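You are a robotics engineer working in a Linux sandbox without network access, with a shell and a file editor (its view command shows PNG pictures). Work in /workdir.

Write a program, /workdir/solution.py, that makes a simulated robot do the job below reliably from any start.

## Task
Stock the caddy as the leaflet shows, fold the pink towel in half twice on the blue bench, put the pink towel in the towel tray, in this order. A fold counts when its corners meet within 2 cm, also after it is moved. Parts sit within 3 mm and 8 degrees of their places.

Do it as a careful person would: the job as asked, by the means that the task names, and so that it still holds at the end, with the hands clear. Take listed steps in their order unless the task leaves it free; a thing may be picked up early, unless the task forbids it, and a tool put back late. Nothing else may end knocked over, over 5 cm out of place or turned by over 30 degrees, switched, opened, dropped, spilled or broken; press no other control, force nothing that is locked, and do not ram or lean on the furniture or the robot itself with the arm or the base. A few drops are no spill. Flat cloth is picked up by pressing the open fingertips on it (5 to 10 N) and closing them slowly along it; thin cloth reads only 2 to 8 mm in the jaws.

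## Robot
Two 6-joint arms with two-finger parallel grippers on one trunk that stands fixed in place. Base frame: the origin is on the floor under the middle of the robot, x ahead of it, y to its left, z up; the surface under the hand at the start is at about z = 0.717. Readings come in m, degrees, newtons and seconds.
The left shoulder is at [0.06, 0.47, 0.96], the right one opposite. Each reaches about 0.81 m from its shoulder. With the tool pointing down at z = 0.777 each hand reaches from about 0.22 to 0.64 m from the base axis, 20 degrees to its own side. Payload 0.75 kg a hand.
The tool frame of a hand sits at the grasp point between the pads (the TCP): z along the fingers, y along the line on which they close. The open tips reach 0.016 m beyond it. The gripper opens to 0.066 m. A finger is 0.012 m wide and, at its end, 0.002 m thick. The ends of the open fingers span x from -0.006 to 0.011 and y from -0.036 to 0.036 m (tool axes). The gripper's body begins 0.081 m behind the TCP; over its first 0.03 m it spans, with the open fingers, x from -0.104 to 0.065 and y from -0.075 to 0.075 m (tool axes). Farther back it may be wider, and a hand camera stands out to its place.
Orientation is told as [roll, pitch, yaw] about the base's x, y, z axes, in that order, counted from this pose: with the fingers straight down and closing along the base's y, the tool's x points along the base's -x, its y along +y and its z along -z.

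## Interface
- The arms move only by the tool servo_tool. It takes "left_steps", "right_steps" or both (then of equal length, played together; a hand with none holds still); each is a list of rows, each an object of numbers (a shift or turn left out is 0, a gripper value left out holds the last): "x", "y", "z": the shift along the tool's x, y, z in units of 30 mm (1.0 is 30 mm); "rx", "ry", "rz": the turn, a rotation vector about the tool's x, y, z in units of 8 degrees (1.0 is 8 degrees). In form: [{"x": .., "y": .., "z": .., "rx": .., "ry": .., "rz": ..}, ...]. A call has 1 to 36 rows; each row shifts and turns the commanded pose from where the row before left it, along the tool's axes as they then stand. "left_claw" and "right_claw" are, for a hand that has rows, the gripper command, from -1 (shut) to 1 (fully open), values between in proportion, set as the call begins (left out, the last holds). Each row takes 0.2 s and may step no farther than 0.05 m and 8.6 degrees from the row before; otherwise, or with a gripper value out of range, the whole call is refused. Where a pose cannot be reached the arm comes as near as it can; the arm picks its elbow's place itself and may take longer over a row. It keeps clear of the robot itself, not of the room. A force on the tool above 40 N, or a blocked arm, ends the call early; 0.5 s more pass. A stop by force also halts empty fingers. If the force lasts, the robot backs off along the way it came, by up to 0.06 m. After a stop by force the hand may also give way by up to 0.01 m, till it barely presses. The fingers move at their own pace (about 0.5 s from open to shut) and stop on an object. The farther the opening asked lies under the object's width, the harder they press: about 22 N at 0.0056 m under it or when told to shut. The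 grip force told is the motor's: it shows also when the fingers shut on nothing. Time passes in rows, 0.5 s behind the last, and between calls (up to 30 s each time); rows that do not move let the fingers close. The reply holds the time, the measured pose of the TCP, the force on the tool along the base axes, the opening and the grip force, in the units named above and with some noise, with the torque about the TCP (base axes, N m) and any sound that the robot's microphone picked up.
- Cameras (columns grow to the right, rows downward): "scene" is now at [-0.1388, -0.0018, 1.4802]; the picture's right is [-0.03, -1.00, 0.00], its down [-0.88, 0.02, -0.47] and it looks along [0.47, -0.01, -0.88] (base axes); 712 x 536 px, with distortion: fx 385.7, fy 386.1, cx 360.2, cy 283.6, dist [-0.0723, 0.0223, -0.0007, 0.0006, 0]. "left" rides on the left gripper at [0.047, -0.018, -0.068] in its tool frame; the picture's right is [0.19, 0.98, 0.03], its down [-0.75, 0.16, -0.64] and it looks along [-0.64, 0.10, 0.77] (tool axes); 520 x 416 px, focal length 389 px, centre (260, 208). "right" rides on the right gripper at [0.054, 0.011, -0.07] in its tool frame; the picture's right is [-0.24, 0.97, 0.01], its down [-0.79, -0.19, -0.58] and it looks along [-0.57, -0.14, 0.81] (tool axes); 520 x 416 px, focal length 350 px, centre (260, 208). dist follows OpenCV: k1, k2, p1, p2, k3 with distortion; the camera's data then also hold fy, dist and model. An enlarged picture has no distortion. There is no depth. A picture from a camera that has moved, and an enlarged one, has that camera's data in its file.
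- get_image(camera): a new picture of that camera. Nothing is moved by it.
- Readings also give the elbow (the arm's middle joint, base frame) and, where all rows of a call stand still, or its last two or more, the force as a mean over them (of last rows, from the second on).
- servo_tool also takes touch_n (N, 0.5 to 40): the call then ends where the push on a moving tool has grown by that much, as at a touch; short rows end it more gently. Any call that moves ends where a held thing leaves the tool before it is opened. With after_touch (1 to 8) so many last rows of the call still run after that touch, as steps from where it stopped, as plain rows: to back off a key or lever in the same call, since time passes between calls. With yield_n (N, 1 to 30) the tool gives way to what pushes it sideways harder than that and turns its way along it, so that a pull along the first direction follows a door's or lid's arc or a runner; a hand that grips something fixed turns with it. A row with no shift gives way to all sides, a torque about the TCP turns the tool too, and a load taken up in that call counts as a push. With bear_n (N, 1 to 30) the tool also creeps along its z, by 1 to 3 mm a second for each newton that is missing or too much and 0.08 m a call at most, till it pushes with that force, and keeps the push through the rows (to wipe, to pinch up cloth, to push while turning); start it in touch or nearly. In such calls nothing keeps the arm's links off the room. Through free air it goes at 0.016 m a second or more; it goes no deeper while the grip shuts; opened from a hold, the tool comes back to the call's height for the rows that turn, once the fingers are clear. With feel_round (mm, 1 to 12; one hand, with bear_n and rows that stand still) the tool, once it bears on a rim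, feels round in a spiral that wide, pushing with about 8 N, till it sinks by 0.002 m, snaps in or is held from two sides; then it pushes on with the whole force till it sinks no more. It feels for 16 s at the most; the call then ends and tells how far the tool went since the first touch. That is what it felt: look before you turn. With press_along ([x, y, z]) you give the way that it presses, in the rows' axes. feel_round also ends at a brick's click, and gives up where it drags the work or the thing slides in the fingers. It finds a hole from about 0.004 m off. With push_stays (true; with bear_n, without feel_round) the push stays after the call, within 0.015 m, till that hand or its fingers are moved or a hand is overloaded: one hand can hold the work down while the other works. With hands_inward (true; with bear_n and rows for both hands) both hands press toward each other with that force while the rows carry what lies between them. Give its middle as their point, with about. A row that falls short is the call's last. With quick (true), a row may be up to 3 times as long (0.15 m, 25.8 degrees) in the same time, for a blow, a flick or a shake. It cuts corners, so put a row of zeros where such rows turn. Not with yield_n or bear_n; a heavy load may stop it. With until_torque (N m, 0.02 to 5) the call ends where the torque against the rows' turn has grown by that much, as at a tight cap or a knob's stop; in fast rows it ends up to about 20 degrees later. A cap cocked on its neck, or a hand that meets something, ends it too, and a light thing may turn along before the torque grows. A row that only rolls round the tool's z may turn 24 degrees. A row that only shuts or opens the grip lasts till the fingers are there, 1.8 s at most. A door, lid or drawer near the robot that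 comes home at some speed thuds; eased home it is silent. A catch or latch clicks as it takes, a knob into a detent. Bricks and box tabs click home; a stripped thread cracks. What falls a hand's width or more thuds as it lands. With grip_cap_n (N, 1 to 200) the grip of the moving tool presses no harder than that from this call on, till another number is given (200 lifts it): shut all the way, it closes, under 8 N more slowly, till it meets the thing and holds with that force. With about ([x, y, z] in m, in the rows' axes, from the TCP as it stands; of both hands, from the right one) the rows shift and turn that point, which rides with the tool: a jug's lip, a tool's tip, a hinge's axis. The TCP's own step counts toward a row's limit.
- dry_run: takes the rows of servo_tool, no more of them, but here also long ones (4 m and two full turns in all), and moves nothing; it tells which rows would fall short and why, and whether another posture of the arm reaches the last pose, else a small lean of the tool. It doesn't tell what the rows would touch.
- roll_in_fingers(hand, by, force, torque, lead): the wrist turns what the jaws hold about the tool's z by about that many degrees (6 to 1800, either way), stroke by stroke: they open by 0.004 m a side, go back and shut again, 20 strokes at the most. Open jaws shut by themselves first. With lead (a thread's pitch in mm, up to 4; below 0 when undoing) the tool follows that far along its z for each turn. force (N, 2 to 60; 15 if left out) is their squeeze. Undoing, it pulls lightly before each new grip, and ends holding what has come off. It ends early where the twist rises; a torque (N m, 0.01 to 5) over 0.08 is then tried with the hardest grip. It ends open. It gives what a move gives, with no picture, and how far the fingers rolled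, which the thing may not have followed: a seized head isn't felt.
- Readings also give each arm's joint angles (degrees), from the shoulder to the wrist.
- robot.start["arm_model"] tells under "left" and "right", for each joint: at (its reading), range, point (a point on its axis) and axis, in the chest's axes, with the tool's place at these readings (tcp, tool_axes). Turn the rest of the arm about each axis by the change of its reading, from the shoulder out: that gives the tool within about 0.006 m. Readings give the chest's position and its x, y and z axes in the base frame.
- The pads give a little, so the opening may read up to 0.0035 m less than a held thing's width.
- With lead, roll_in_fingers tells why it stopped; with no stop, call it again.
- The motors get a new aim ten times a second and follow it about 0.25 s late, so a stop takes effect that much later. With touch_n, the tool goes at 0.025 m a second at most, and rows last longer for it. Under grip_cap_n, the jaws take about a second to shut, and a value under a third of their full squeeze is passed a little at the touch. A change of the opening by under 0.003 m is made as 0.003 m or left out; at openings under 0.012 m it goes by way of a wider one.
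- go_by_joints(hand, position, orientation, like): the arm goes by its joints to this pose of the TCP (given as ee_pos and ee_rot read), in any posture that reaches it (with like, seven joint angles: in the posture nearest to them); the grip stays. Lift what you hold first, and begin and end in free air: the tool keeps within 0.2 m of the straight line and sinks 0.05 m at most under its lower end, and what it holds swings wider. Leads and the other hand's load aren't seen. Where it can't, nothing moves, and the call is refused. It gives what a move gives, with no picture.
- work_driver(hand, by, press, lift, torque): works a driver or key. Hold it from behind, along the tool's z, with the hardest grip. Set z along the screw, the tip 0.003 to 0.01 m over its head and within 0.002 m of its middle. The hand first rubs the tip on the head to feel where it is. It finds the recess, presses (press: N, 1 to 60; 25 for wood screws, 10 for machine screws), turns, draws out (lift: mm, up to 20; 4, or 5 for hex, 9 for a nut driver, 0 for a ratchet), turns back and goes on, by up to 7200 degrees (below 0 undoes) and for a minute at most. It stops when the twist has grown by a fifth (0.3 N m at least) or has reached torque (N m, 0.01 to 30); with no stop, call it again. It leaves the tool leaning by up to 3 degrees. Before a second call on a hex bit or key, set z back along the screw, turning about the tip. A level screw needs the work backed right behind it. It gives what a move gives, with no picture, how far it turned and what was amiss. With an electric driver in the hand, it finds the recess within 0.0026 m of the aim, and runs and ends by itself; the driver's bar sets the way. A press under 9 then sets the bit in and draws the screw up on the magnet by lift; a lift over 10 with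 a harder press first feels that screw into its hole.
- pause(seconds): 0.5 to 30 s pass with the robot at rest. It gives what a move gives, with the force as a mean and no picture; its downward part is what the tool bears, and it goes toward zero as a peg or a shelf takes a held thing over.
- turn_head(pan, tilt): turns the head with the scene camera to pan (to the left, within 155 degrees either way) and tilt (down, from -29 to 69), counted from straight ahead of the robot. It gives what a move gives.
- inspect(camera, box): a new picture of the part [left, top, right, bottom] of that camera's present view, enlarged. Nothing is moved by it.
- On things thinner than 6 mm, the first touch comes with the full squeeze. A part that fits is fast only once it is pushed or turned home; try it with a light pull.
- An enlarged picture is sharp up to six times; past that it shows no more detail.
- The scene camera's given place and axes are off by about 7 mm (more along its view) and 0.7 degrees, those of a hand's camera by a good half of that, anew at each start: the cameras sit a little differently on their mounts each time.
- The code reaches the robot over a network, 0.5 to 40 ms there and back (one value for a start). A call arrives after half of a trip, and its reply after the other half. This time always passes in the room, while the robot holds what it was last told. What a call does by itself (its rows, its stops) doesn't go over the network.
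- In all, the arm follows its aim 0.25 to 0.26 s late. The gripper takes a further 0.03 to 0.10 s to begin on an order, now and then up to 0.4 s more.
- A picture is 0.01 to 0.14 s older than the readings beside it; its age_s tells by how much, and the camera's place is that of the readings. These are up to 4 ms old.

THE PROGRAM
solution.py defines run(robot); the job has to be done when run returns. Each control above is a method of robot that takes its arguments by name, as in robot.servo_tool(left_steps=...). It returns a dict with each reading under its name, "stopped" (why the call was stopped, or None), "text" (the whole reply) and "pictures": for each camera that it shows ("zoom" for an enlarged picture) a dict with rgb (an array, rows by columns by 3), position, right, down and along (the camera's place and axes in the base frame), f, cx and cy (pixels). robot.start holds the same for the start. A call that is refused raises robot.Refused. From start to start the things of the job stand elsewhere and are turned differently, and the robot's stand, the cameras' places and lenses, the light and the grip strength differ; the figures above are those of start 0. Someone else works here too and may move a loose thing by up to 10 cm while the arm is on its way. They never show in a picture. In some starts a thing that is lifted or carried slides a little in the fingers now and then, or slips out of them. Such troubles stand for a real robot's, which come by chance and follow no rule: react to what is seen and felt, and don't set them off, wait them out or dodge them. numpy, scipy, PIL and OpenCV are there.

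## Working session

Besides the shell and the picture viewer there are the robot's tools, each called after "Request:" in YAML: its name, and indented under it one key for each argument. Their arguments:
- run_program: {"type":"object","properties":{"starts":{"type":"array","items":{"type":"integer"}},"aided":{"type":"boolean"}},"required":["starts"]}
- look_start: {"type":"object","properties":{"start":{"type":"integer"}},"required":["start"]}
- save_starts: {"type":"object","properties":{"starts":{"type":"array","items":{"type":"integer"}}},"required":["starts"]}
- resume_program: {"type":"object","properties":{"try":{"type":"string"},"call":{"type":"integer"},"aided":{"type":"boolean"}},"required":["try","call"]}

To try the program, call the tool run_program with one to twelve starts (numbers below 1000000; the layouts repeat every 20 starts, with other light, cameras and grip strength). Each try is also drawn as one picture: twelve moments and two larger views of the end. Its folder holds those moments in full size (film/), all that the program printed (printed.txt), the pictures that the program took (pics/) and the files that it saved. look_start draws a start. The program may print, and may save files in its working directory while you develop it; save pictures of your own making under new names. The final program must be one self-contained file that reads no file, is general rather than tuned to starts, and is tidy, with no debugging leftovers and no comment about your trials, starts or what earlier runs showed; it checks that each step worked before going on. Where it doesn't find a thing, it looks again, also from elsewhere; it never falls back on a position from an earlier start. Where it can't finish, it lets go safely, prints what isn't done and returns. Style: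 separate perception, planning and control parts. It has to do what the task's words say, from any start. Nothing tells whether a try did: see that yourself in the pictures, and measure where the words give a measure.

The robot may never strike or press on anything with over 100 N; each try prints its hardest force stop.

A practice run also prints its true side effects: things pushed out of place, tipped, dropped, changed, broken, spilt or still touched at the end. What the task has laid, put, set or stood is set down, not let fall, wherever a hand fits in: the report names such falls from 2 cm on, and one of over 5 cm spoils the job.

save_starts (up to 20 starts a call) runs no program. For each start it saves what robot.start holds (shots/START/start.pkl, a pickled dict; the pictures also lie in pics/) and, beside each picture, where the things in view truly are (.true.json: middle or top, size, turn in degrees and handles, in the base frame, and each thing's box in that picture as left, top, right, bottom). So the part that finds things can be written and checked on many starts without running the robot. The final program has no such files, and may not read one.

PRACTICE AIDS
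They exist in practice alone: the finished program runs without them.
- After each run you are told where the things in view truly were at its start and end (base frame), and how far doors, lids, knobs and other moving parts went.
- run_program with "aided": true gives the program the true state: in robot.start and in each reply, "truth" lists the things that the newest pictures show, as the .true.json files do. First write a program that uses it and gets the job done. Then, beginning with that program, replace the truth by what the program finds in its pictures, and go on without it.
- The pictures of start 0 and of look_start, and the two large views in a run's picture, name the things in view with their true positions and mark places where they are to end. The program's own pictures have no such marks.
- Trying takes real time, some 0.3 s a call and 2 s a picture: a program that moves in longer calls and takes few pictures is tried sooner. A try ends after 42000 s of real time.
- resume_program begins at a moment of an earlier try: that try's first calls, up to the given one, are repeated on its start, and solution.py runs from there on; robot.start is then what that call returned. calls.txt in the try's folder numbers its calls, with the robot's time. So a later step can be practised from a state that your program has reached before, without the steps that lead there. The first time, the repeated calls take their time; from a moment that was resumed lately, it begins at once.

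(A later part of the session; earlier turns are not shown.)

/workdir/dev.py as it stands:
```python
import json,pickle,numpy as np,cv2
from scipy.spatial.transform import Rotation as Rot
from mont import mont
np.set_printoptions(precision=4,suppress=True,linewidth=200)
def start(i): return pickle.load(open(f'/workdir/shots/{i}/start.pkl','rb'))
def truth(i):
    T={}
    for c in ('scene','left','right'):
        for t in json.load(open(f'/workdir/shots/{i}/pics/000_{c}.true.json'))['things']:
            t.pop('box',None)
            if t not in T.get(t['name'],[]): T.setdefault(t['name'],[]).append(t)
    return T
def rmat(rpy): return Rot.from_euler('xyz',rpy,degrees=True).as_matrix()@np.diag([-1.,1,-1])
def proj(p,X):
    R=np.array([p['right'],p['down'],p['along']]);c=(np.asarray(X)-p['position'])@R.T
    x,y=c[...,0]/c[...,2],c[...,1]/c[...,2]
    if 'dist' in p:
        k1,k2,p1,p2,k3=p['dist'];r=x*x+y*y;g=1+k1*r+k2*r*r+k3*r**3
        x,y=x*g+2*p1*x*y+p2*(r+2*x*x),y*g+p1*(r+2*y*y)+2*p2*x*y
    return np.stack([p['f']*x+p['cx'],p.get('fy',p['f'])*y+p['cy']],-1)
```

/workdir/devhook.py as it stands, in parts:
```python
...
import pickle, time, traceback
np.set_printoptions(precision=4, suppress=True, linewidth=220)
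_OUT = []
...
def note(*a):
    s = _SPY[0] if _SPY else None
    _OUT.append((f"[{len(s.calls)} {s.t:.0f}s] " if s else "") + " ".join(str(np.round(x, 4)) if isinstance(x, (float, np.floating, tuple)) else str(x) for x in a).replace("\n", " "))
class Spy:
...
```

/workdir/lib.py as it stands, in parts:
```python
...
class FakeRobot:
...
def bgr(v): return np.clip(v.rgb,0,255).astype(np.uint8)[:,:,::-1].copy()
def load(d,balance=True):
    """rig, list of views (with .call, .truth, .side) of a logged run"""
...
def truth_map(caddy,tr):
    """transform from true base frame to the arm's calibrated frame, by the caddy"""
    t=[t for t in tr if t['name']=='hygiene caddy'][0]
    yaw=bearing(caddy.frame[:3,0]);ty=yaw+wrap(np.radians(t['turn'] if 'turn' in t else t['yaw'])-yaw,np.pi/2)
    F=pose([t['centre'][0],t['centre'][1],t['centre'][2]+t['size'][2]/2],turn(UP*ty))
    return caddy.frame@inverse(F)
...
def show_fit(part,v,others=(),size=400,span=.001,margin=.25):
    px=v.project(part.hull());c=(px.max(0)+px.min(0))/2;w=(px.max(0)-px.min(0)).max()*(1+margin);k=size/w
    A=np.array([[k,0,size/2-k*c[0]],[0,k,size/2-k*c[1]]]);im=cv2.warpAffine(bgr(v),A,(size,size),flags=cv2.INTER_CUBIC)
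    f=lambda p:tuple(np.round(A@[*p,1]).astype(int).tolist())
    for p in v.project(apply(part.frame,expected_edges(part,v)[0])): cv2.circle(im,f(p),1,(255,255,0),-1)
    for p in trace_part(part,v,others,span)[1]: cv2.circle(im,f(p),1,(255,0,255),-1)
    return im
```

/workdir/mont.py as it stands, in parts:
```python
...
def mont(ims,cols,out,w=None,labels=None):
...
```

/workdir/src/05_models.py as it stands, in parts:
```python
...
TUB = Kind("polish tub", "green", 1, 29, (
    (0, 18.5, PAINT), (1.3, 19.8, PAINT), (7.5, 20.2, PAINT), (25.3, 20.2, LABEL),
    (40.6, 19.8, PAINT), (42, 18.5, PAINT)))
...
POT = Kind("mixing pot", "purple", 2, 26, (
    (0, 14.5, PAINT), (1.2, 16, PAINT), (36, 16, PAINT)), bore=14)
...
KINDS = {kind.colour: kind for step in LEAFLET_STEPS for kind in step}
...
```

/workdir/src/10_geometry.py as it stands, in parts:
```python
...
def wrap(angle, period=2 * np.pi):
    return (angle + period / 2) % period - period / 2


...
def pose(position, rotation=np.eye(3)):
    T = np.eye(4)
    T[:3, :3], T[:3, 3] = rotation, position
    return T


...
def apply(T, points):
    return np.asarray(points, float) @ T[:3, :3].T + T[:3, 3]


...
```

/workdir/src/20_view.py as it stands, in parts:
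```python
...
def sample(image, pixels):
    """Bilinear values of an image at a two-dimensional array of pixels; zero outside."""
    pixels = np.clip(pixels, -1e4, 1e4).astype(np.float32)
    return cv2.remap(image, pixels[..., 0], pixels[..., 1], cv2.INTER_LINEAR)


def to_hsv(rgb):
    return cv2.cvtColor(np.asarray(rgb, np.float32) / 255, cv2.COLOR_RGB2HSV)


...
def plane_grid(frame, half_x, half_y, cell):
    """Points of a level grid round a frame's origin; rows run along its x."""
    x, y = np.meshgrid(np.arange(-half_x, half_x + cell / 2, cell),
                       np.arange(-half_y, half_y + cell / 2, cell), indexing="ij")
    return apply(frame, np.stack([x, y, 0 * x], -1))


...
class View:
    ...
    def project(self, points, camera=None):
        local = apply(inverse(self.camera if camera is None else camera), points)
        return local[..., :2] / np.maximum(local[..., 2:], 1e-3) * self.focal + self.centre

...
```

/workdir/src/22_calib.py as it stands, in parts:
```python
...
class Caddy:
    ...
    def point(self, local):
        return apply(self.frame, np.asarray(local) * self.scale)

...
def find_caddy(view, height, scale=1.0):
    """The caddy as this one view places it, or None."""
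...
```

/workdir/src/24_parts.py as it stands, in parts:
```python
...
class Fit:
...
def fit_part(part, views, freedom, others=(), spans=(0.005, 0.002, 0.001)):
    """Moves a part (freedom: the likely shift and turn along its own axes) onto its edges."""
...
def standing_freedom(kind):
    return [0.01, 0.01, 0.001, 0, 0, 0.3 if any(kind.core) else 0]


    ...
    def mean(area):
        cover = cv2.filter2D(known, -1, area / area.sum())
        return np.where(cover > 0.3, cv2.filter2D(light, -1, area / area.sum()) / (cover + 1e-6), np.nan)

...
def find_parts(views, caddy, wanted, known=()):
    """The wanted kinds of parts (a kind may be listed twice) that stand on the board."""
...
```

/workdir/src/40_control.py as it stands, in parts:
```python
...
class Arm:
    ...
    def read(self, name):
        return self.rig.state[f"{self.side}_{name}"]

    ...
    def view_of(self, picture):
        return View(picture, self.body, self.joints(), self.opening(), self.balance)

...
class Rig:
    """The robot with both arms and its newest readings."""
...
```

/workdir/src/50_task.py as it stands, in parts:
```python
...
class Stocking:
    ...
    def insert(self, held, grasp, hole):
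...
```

```bash
cd /workdir && sed -i 's/np.set_printoptions(precision=4, suppress=True, linewidth=220)/np.set_printoptions(precision=4, suppress=True, linewidth=220, formatter={"float": lambda x: "%.3f" % x if abs(x) < 1 and _FINE[0] else "%.1f" % x})\n_FINE = [False]/' devhook.py && python3 - <<'E'
s=open('/workdir/devhook.py').read()
s=s.replace('''" ".join(str(np.round(x, 4)) if isinstance(x, (float, np.floating, tuple)) else str(x) for x in a)''','''" ".join("%.4g" % x if isinstance(x, (float, np.floating)) else str(x) for x in a)''')
open('/workdir/devhook.py','w').write(s)
E
f(){ sed -E 's/([0-9]\.[0-9])[0-9]+ /\1 /g; s/([0-9]\.[0-9])[0-9]+\]/\1]/g; s/ +/ /g' $1; }; f runs/011_start18/out.txt | head -52;  f runs/011_start18/out.txt | grep -E 'FAIL|seated|hover|pot'; grep gap runs/011_start0/out.txt; for s in 0 16; do f runs/011_start$s/out.txt | grep -E 'calib|seated|entering'; done
```

```text
[15 23s] calib 8 0.1 [-0.0 -0.2 0.1 -0.5 -1.1 -2.1] [-0.0 -0.0 0.0 0.0 0.0 0.0] 0.9 [0.6 0.3 0.7]
[23 34s] mouthwash beaker [(444, 618), (74, 506), (18, 480)]
[23 34s] brushing timer [(226, 255), (59, 293), (14, 281)]
[23 34s] microbrush tube [(255, 433), (60, 496), (45, 316)]
[23 34s] varnish bottle [(227, 295), (304, 339), (50, 411), (85, 444)]
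[23 34s] polish tub [(272, 320), (46, 288), (26, 309)]
[23 34s] mixing pot [(261, 364), (416, 530), (68, 584), (77, 573)]
[23 34s] floss dispenser [(271, 278), (270, 278), (269, 278), (271, 278)]
[23 34s] calib 8 0.2 [-0.0 -0.0 0.3 -0.5 -1.3 -2.0] [-0.0 -0.0 0.0 0.0 0.0 0.0] 0.9 [0.6 0.3 0.7]
[23 34s] mouthwash beaker [(450, 619), (76, 506), (17, 475)]
[23 34s] brushing timer [(227, 254), (59, 278), (11, 270)]
[23 34s] microbrush tube [(258, 434), (52, 495), (50, 316)]
[23 34s] varnish bottle [(235, 296), (299, 339), (47, 403), (94, 440)]
[23 34s] polish tub [(268, 317), (26, 311), (60, 295)]
[23 34s] mixing pot [(262, 361), (428, 530), (54, 584), (72, 573)]
[23 34s] floss dispenser [(257, 285), (279, 285), (280, 285), (279, 285)]
[25 46s] polish tub [-19. -13. 16.] hover 83 99 [-0.2 -0.1 0.4]
[30 51s] at grasp [0.4 0.3]
[31 54s] gap 0.0 0.0 15.7
[32 54s] in hand 71 84 heart [ 0.2 0.1 -0.3] foot [ 0.1 0.2 -0.3] tilt [-0.1 -0.0]
[33 56s] !! stopped in row 6 (left hand): the held thing left the tool; the commanded pose is now the measured one {}
[33 56s] FAIL the polish tub is not in the hand
[43 69s] mouthwash beaker [(434, 617), (19, 503), (91, 555)]
[43 69s] brushing timer [(228, 258), (60, 277), (12, 276)]
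[43 69s] microbrush tube [(260, 441), (82, 493), (51, 317)]
[43 69s] varnish bottle [(235, 291), (282, 341), (96, 440), (49, 409)]
[43 69s] polish tub [(269, 316), (31, 289), (63, 299)]
[43 69s] mixing pot [(263, 374), (434, 513), (52, 584), (73, 573)]
[43 69s] floss dispenser [(263, 270), (263, 270), (263, 269), (263, 270)]
[45 74s] polish tub [-38. -13. 16.] hover 93 103 [-0.7 0.2 0.6]
[50 80s] at grasp [ 0.7 -0.4]
[51 82s] gap 0.0 0.0 15.4
[52 82s] in hand 72 84 heart [-0.0 -0.6 0.3] foot [-0.1 -0.5 0.3] tilt [-0.2 -0.0]
[54 85s] in hand 78 84 heart [-0.1 0.0 0.7] foot [-0.0 0.0 0.6 ] tilt [ 0.5 -0.3 ]
[57 88s] over [1.3 3.4]
[58 88s] in hand 85 85 heart [ 0.0 -0.0 -0.0 ] foot [ 0.0 -0.0 -0.0 ] tilt [ 0.5 -0.1]
[59 90s] entering [-0.6 0.6 -2.7] [3.5, -0.1, -0.6]
[60 90s] home [ 0.3 -0.1 5.5] [-1.7, 0.5, 1.3]
[61 92s] home [1.0 0.0 3.5] [-10.7, 2.3, 8.3]
[62 92s] in hand 63 83 heart [-0.5 0.1 1.1] foot [-2.1 0.9 1.5] tilt [-3.5 -0.8]
[68 98s] seated 64 104 [-0.6 0.0 4.3]
[70 100s] mouthwash beaker [-25. -7. 8.] hover 119 172 [-0.4 0.1 0.8]
[75 106s] at grasp [0.5 0.3]
[76 108s] gap 0.0 0.0 15.3
[77 108s] in hand 94 139 heart [-0.5 -0.3 0.4] foot [-1.7 -0.7 0.6] tilt [-1.1 1.0 ]
[79 111s] in hand 86 138 heart [-0.9 -0.0 1.2] foot [-2.1 -0.3 1.3 ] tilt [-0.9 0.9]
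[82 114s] over [1.9 5.9]
[83 114s] in hand 93 126 heart [ 2.7 0.0 -3.1] foot [ 6.4 1.1 -3.6] tilt [ 3.8 -1.5]
[84 116s] entering [-0.2 -1.4 4.7] [-2.7, -0.1, 3.5]
[85 117s] entering [ 0.3 -1.4 4.6] [1.4, -0.5, 5.1]
[86 118s] entering [ 1.0 -1.5 4.0] [4.9, -0.2, 6.6]
[87 119s] entering [ 1.3 -1.5 4.0] [0.6, -0.1, 7.9]
[23 34s] mixing pot [(261, 364), (416, 530), (68, 584), (77, 573)]
[23 34s] mixing pot [(262, 361), (428, 530), (54, 584), (72, 573)]
[25 46s] polish tub [-19. -13. 16.] hover 83 99 [-0.2 -0.1 0.4]
[33 56s] FAIL the polish tub is not in the hand
[43 69s] mixing pot [(263, 374), (434, 513), (52, 584), (73, 573)]
[45 74s] polish tub [-38. -13. 16.] hover 93 103 [-0.7 0.2 0.6]
[68 98s] seated 64 104 [-0.6 0.0 4.3]
[70 100s] mouthwash beaker [-25. -7. 8.] hover 119 172 [-0.4 0.1 0.8]
[100 131s] seated 53 172 [ 7.9 -1.3 -11.3]
[102 134s] microbrush tube [-19. -21. 16.] hover 105 126 [ 0.1 -0.1 -0.1]
[125 159s] seated 98 129 [-0.9 0.2 4.7]
[127 161s] brushing timer [-16. -47. 16.] hover 76 87 [ 0.3 -0.0 -0.7]
[150 186s] seated 64 89 [-0.3 0.3 4.2]
[152 191s] floss dispenser [35. -7. 0.] hover 83 88 [-0.2 -0.5 1.1 ]
[175 216s] seated 48 76 [ 1.1 -0.0 3.8]
[177 219s] varnish bottle [-8. 69. 8.] hover 103 126 [-0.4 0.0 -0.1]
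[200 244s] seated 69 104 [0.2 0.6 4.0]
[202 248s] varnish bottle [-29. -95. 0.] hover 86 116 [-0.5 0.0 0.1]
[226 275s] seated 103 118 [0.2 0.0 4.8]
[228 279s] mixing pot [-30. 51. 16.] hover 122 146 [ 0.9 -0.5 -0.4 ]
[251 305s] seated 98 131 [0.6 0.9 2.5]
[253 308s] mixing pot [-5. 47. 8.] hover 8 146 [-2.1 -1.4 0.0]
[253 308s] FAIL the mixing pot is not where it was
[263 320s] mixing pot [(246, 368), (0, 0), (103, 584)]
[265 323s] mixing pot [-5. 47. 8.] hover 13 146 [-2.1 -2.1 0.0]
[265 323s] FAIL the mixing pot is not where it was
[275 335s] mixing pot [(265, 370), (0, 0), (83, 584)]
[277 338s] mixing pot [-5. 47. 8.] hover 12 146 [-1.2 -1.6 -0.0]
[277 338s] FAIL the mixing pot is not where it was
[287 350s] mixing pot [(245, 368), (0, 0), (117, 584)]
[31 54s] gap 0.038 0.039 13.3
[57 82s] gap 0.047 0.0483 13.4
[82 109s] gap 0.0204 0.0216 13.3
[107 138s] gap 0.0271 0.028 14.0
[132 165s] gap 0.0231 0.0243 14.6
[157 193s] gap 0.0231 0.0243 14.0
[182 224s] gap 0.0168 0.0174 14.0
[207 254s] gap 0.0299 0.0309 13.0
[232 284s] gap 0.0298 0.0309 13.9
[15 25s] calib 8 0.1 [ 0.0 0.3 -0.1 -1.6 0.3 -0.3] [-0.0 -0.0 0.0 0.0 -0.0 -0.0] 0.9 [0.5 0.3 0.7]
[23 36s] calib 8 0.2 [-0.0 0.1 -0.1 -1.6 0.4 -0.3] [-0.0 -0.0 0.0 0.0 -0.0 -0.0 ] 0.9 [0.5 0.3 0.7]
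[39 62s] entering [1.8 0.3 4.5] [-2.1, 0.6, 4.7]
[40 63s] entering [ 0.7 -0.0 1.8] [0.1, 0.6, 0.3]
[49 72s] seated 73 98 [0.1 0.1 4.3]
[65 90s] entering [-0.0 0.1 0.4] [0.2, 0.5, 0.5]
[74 99s] seated 143 174 [0.2 0.1 3.5]
[90 118s] entering [-1.8 0.8 -1.5] [-3.1, 0.9, 1.6]
[99 127s] seated 100 127 [ 0.3 -0.3 4.7]
[115 145s] entering [ 1.0 0.1 -0.3] [-2.8, 0.6, 0.2]
[124 154s] seated 65 86 [ 0.1 -0.3 3.9]
[140 174s] entering [-0.7 0.0 -0.8] [0.4, 1.1, 0.4]
[149 182s] seated 69 102 [0.0 0.2 4.3 ]
[165 203s] entering [ 0.2 0.5 -0.5] [0.7, 0.3, 1.4]
[174 211s] seated 94 122 [0.4 0.4 5.1]
[190 234s] entering [ 0.9 -0.5 2.7] [0.0, -0.2, 2.3]
[199 243s] seated 57 68 [ 1.5 -1.9 -0.6]
[215 264s] entering [-0.1 -0.0 1.5] [0.8, -0.3, 0.7]
[224 273s] seated 97 130 [0.8 0.3 3.0]
[240 293s] entering [ 0.0 -0.0 0.3] [-0.5, 0.0, 1.3]
[249 302s] seated 115 146 [-0.0 -0.5 3.7]
[15 25s] calib 8 0.1 [ 0.0 0.1 -0.3 -4.2 -0.9 1.8] [ 0.0 -0.0 -0.0 0.0 0.0 -0.0] 1.0 [0.5 0.3 0.7]
[23 35s] calib 8 0.2 [ 0.0 0.3 -0.4 -4.2 -0.8 1.9] [ 0.0 -0.0 -0.0 0.0 0.0 -0.0] 1.0 [0.5 0.3 0.7]
[39 62s] entering [-0.1 0.1 -0.7] [0.5, 0.3, 0.2]
[48 70s] seated 66 94 [-0.0 0.4 4.3]
[64 88s] entering [-0.5 -0.6 -0.7] [2.2, -0.7, 0.6]
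[73 97s] seated 138 176 [0.4 0.2 3.1 ]
[89 117s] entering [-1.3 0.4 -0.5] [-0.5, -0.2, 0.7]
[98 126s] seated 98 129 [-0.6 0.4 4.5]
[114 145s] entering [0.1 0.1 0.6] [0.0, -1.0, 0.8]
[123 154s] seated 63 82 [0.5 0.4 3.6]
[139 174s] entering [ 0.1 -0.5 0.4 ] [1.1, -0.5, 0.0]
[148 182s] seated 51 79 [ 1.7 -0.0 3.3]
[164 205s] entering [-0.3 -0.1 0.8] [0.4, -0.8, 0.7]
[173 214s] seated 59 101 [1.5 2.6 1.5]
[189 235s] entering [ 0.3 0.0 -0.0] [1.0, 0.6, 0.8]
[198 244s] seated 89 110 [0.1 0.4 4.6]
[214 264s] entering [ 0.5 -0.0 0.7 ] [0.9, 0.3, 1.1]
[223 272s] seated 101 135 [0.6 0.3 3.1 ]
[239 293s] entering [-0.0 -0.1 -0.1] [-2.9, 1.4, -0.1]
[248 302s] seated 122 143 [0.8 0.1 3.7]
```

```bash
cd /workdir && cat > tmp/a.py <<'E'
import sys; sys.path.insert(0,'/workdir')
from lib import *
rig,V,caddy,L=load('runs/011_start0')
W=V[11:];print(len(W))
mont([bgr(v) for k in(0,1,2,4,6,8) for v in W[6*k:6*k+6]],6,'tmp/m1.png',w=300)
E
python3 tmp/a.py
```

```text
54
```

View /workdir/tmp/m1.png

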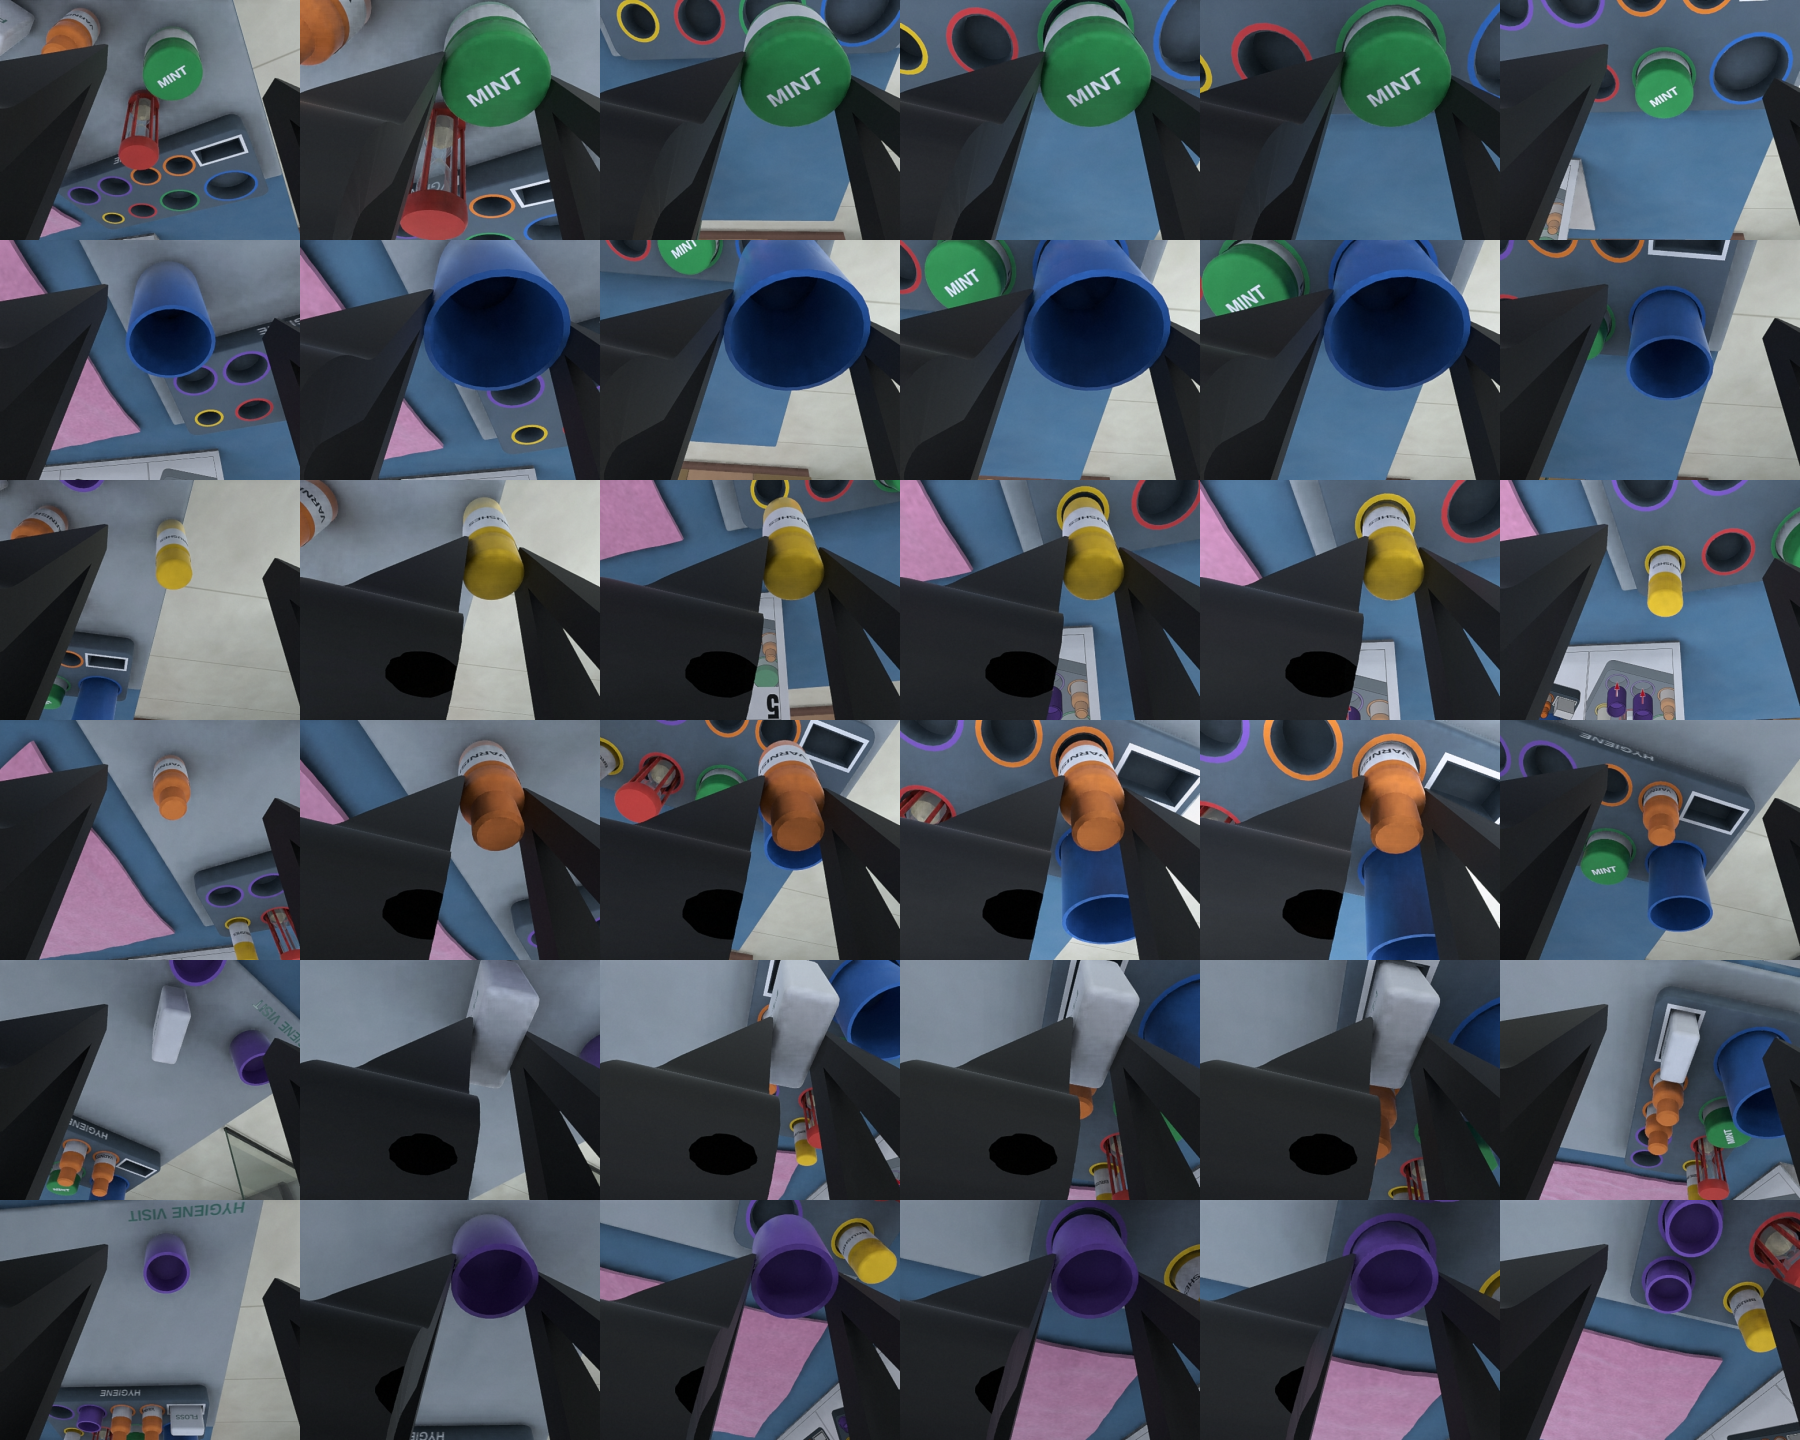

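```bash
cd /workdir && cat > tmp/a.py <<'E'
import sys; sys.path.insert(0,'/workdir')
from lib import *
rig,V,caddy,L=load('runs/011_start18')
W=[v for v in V if v.call in(76,79,83,100,253,175)]
mont([bgr(v) for v in W],3,'tmp/m1.png',labels=[str(v.call) for v in W])
v=W[-1]
for v in W[:4]: print([t for t in v.truth if t['name']=='mouthwash beaker'])
print(L['calls'][32][1]['left_steps'][:7],L['calls'][31][2]['pictures']['left']['position'],L['calls'][32][2]['left_ee_pos'],L['calls'][30][2]['left_ee_pos'])
M=truth_map(caddy,L['start']['truth']);v=W[-1];u=v.project(apply(M,[.38,.434,.758]));print(u,v.hsv[int(u[1]),int(u[0])-50:int(u[0])+50:5].round(2).tolist())
E
python3 tmp/a.py | cut -c1-900
```

```text
[{'name': 'mouthwash beaker', 'centre': [0.655, 0.392, 0.845], 'size': [0.048, 0.048, 0.069], 'yaw': -79.0, 'tilt': 1, 'foot_top_z': [0.81, 0.88]}]
[{'name': 'mouthwash beaker', 'centre': [0.656, 0.392, 0.788], 'size': [0.048, 0.048, 0.069], 'yaw': -78.0, 'tilt': 3, 'foot_top_z': [0.753, 0.824]}]
[{'name': 'mouthwash beaker', 'centre': [0.668, 0.392, 0.771], 'size': [0.048, 0.048, 0.069], 'yaw': -86.0, 'tilt': 20, 'foot_top_z': [0.728, 0.813]}]
[{'name': 'mouthwash beaker', 'centre': [0.668, 0.392, 0.771], 'size': [0.048, 0.048, 0.069], 'yaw': -86.0, 'tilt': 20, 'foot_top_z': [0.728, 0.813]}]
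[{'x': -0.6227307587696481, 'y': 0.03312875476003674, 'z': -1.3201114024066207, 'rx': -0.041307717257832915, 'ry': -0.1992138460431802, 'rz': 0.015289960762134415}, {'x': -0.24911130209804105, 'y': -0.005412487983384266, 'z': -0.9483050919274779, 'rx': -0.007348176435506681, 'ry': 0.0011762392525195508, 'rz': -0.0031292237474848583}, {'x': -0.24801588287438245, 'y': -0.005222963189754903, 'z': -0.9481820882543531, 'rx': -0.00680336499571254, 'ry': 0.0009870133172368175, 'rz': -0.0036270372554242604}, {'x': -0.8714713366743787, 'y': -0.27511332952959344, 'z': 0.6165891956203725, 'rx': -0.008595028140861322, 'ry': 0.16303420605123203, 'rz': -0.10156279746988095}, {'x': -1.0293590097810945, 'y': -0.16939335851135312, 'z': 0.27464598428294706, 'rx': -0.045216172781160156, 'ry': 0.00022974716592145334, 'rz': -0.14526561285672338}, {'x': -1.0241413347697608, 'y': -0.19210180987827563, 'z': 0.2
[244.3787 128.4179] [[189.97999572753906, 0.14000000059604645, 0.49000000953674316], [189.5800018310547, 0.15000000596046448, 0.4699999988079071], [226.85000610351562, 0.20000000298023224, 0.5], [258.6099853515625, 0.49000000953674316, 0.4399999976158142], [260.07000732421875, 0.5899999737739563, 0.23999999463558197], [260.67999267578125, 0.6299999952316284, 0.20000000298023224], [259.6300048828125, 0.6600000262260437, 0.17000000178813934], [259.6099853515625, 0.6700000166893005, 0.1599999964237213], [258.6099853515625, 0.5899999737739563, 0.18000000715255737], [258.989990234375, 0.5699999928474426, 0.1899999976158142], [257.9200134277344, 0.5899999737739563, 0.18000000715255737], [259.5199890136719, 0.5799999833106995, 0.17000000178813934], [256.42999267578125, 0.6100000143051147, 0.1599999964237213], [259.30999755859375, 0.6800000071525574, 0.14000000059604645], [260.0199890136719, 0.6
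```

View /workdir/tmp/m1.png

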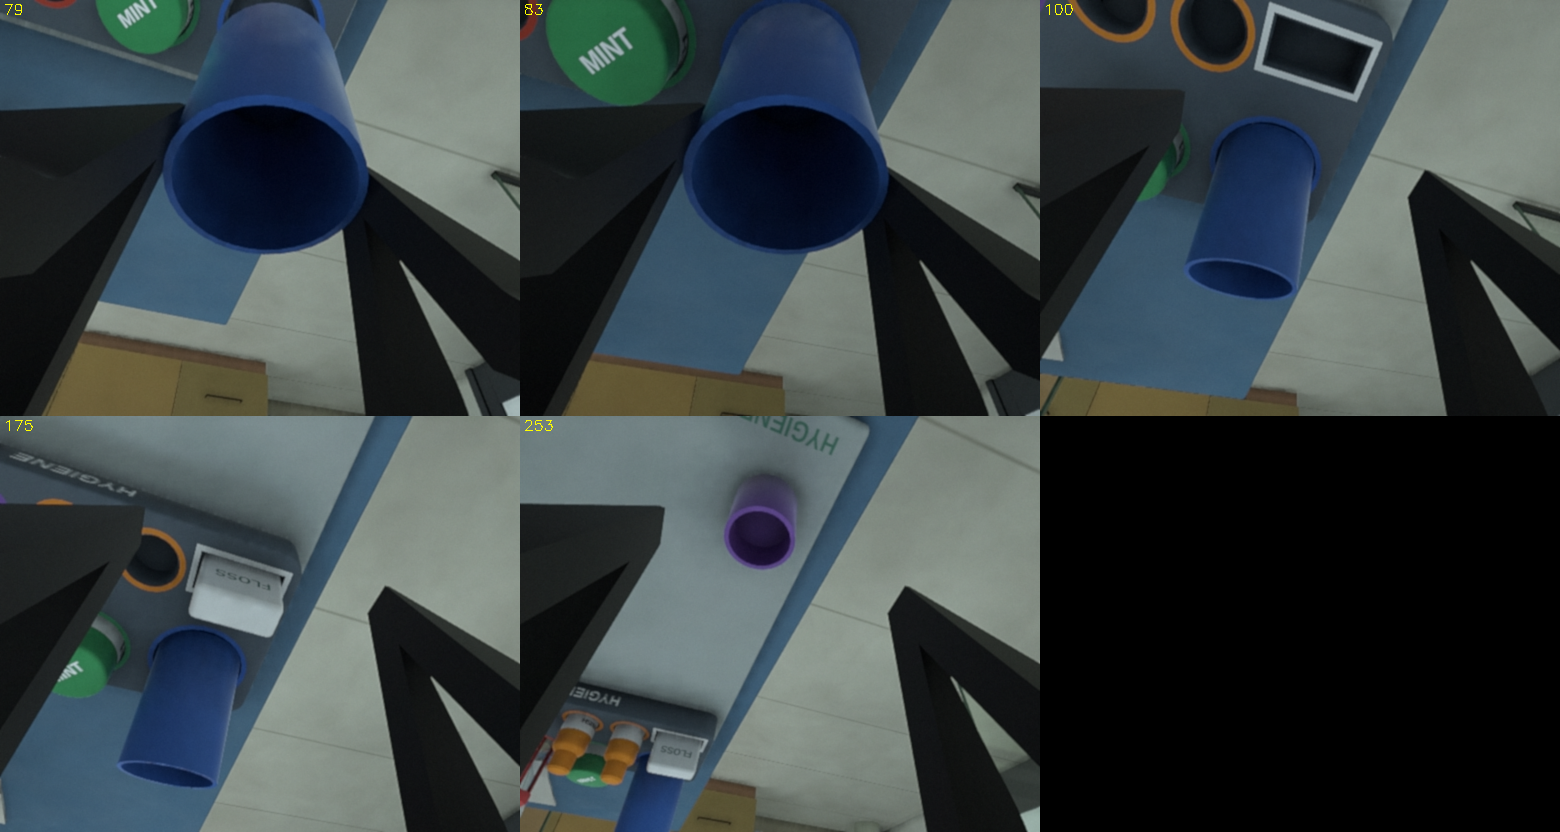

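```bash
cd /workdir && cat > tmp/a.py <<'E'
import sys; sys.path.insert(0,'/workdir')
from lib import *
rig,V,caddy,L=load('runs/011_start18')
v=[v for v in V if v.call==253][0];S=[v for v in V if 253<v.call<=263]
p=find_parts(S,caddy,[POT])[0];M=truth_map(caddy,L['start']['truth']);print(p.foot,apply(M,[.38,.434,.723]),caddy.board_height)
ims=[show_fit(p,x,(),300,.001) for x in S]+[show_fit(p,v,(),300,.005)]
for sp in((.005,),(.005,.002),(.005,.002,.001)):
    f=fit_part(p,[v],standing_freedom(POT),(),sp);print(f.part.foot,f.agreeing);ims.append(show_fit(f.part,v,(),300,.002))
mont(ims,4,'tmp/m1.png')
E
python3 tmp/a.py | cut -c1-900
```

```text
mixing pot [(246, 368), (404, 584), (103, 584)]
[0.5989 0.2872 0.7263] [0.3844 0.4379 0.7214] 0.7222176703353477
[0.5989 0.2872 0.7263] 0
[0.5989 0.2872 0.7263] 0
[0.5989 0.2872 0.7263] 0
```

View /workdir/tmp/m1.png

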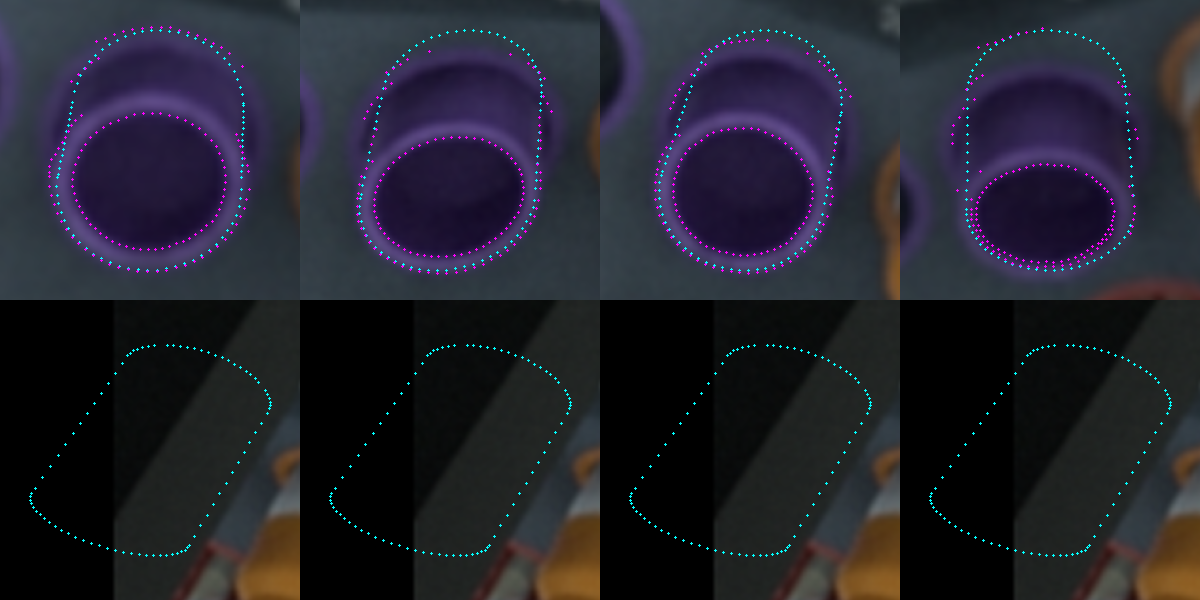

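```bash
cd /workdir && sed -i 's/find_parts(S,caddy,\[POT\])\[0\]/find_parts(S,caddy,[POT,POT])[1]/' tmp/a.py && python3 tmp/a.py | cut -c1-900
```

```text
mixing pot [(246, 368), (404, 584), (103, 584)]
[0.3827 0.4409 0.7088] [0.3844 0.4379 0.7214] 0.7222176703353477
[0.3815 0.4401 0.7088] 22
[0.3803 0.4397 0.7088] 14
[0.3798 0.4395 0.7088] 9
```

View /workdir/tmp/m1.png

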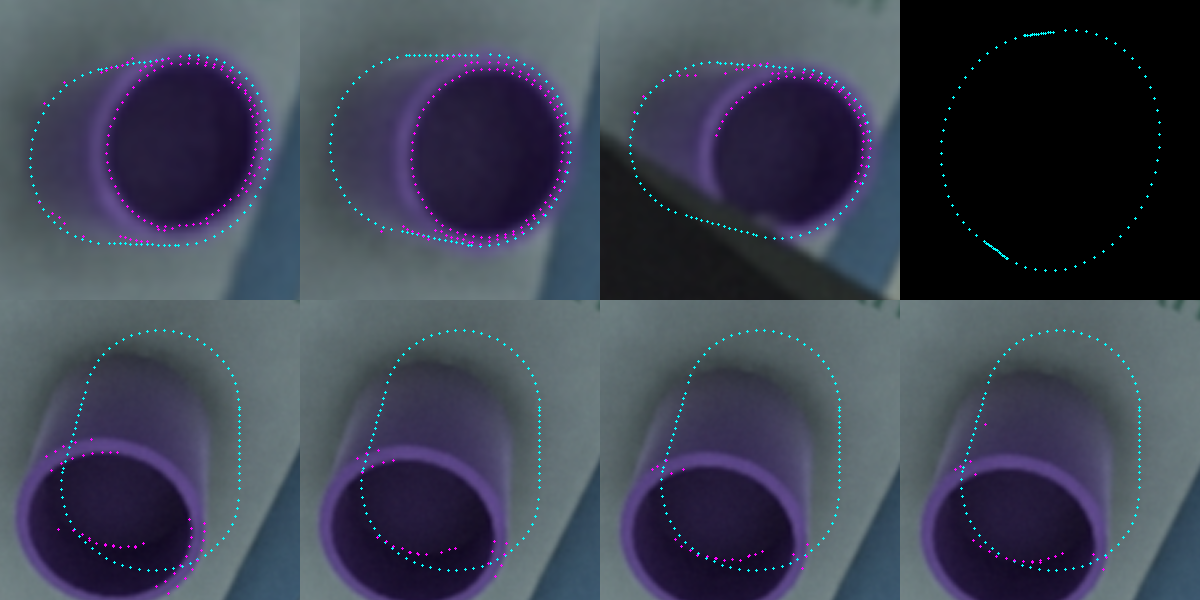

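```bash
cd /workdir && cat > tmp/a.py <<'E'
import sys; sys.path.insert(0,'/workdir')
from lib import *
np.set_printoptions(precision=2,suppress=True,linewidth=220)
rows=[];names=[k.name for k in KINDS.values()]+['towel','bench']
for i in range(20):
    st=start(i);rig=Rig(FakeRobot(st));v=rig.left.view_of(st['pictures']['left']);T=truth(i);s=T['hygiene caddy'][0]['size'][0]/.23
    c=find_caddy(v,.747,s);M=truth_map(c,T['hygiene caddy'])
    def col(P):
        px=v.project(P);ok=sample(v.clear,px)>.99
        return np.median(sample(v.rgb,px)[ok],0) if ok.sum()>3 else np.full(3,np.nan)
    r=[col(c.point(plane_grid(pose([-.16,0,-.024]),.08,.09,.005)))]
    for k in KINDS.values():
        t=T[k.name][0];r.append(col(plane_grid(pose(apply(M,[*t['centre'][:2],t['foot_top_z'][1]])),.005,.005+.008*(k==TUB),.001)))
    t=T['pink towel'][0];r.append(col(plane_grid(pose(apply(M,np.mean(t['own_corners'],0))),.11,.11,.01)))
    r.append(col(c.point(plane_grid(pose([.10,0.02,-.032]),.015,.04,.005))))
    rows.append(r)
R=np.array(rows);print(R[:,0].round().astype(int).tolist());ref=np.exp(np.log(R[:,0]).mean(0));print(ref)
for lab,X in(('raw',R),('bal',R*ref/R[:,:1])):
    H=to_hsv(np.nan_to_num(X));H[np.isnan(X)]=np.nan
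    for j,n in enumerate(names):
        h=H[:,j+1].copy()
        if n=='brushing timer': h[:,0]=wrap(h[:,0],360)
        print(lab,n,np.isfinite(h[:,0]).sum(),np.nanpercentile(h,[0,50,100],axis=0).T.round(2).astype(float).round(2).tolist())
E
python3 tmp/a.py
```

```text
[[102, 111, 122], [121, 113, 102], [147, 162, 169], [123, 125, 130], [128, 128, 132], [156, 138, 137], [127, 135, 134], [111, 117, 118], [137, 134, 131], [135, 136, 153], [118, 128, 132], [115, 117, 121], [142, 144, 151], [100, 104, 99], [154, 158, 161], [121, 131, 123], [137, 136, 154], [121, 118, 123], [92, 104, 103], [142, 139, 132]]
[125.23 128.   130.03]
raw polish tub 19 [[130.67, 143.36, 264.39], [0.16, 0.54, 0.59], [0.14, 0.58, 0.78]]
raw mouthwash beaker 16 [[215.09, 221.42, 225.77], [0.79, 0.89, 0.95], [0.14, 0.19, 0.3]]
raw microbrush tube 15 [[45.02, 48.46, 58.67], [0.67, 0.75, 0.91], [0.62, 0.85, 1.0]]
raw brushing timer 20 [[-8.04, 1.22, 10.84], [0.61, 0.67, 0.82], [0.53, 0.75, 0.88]]
raw varnish bottle 16 [[24.71, 28.35, 253.89], [0.07, 0.73, 0.79], [0.59, 0.83, 0.97]]
raw floss dispenser 9 [[120.44, 214.71, 351.79], [0.02, 0.06, 0.11], [0.69, 0.85, 1.0]]
raw mixing pot 11 [[256.81, 260.52, 277.08], [0.46, 0.53, 0.59], [0.18, 0.25, 0.36]]
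raw towel 15 [[313.67, 335.65, 349.52], [0.24, 0.3, 0.39], [0.52, 0.8, 0.9]]
raw bench 20 [[198.57, 210.34, 218.16], [0.19, 0.39, 0.48], [0.39, 0.52, 0.71]]
bal polish tub 19 [[134.86, 142.64, 280.82], [0.11, 0.54, 0.58], [0.12, 0.59, 0.65]]
bal mouthwash beaker 16 [[215.03, 221.16, 225.17], [0.8, 0.89, 0.95], [0.16, 0.19, 0.25]]
bal microbrush tube 15 [[43.78, 48.77, 58.5], [0.67, 0.75, 0.9], [0.75, 0.84, 0.97]]
bal brushing timer 20 [[-8.03, 2.15, 10.67], [0.63, 0.67, 0.8], [0.63, 0.73, 0.91]]
bal varnish bottle 16 [[23.87, 28.52, 72.93], [0.03, 0.73, 0.79], [0.51, 0.81, 0.92]]
bal floss dispenser 9 [[170.14, 215.03, 278.02], [0.02, 0.05, 0.06], [0.82, 0.87, 0.97]]
bal mixing pot 11 [[259.23, 261.88, 265.02], [0.45, 0.53, 0.59], [0.18, 0.25, 0.31]]
bal towel 15 [[321.1, 335.08, 341.89], [0.27, 0.31, 0.34], [0.66, 0.73, 0.86]]
bal bench 20 [[205.09, 209.1, 215.11], [0.32, 0.39, 0.45], [0.44, 0.52, 0.56]]
```

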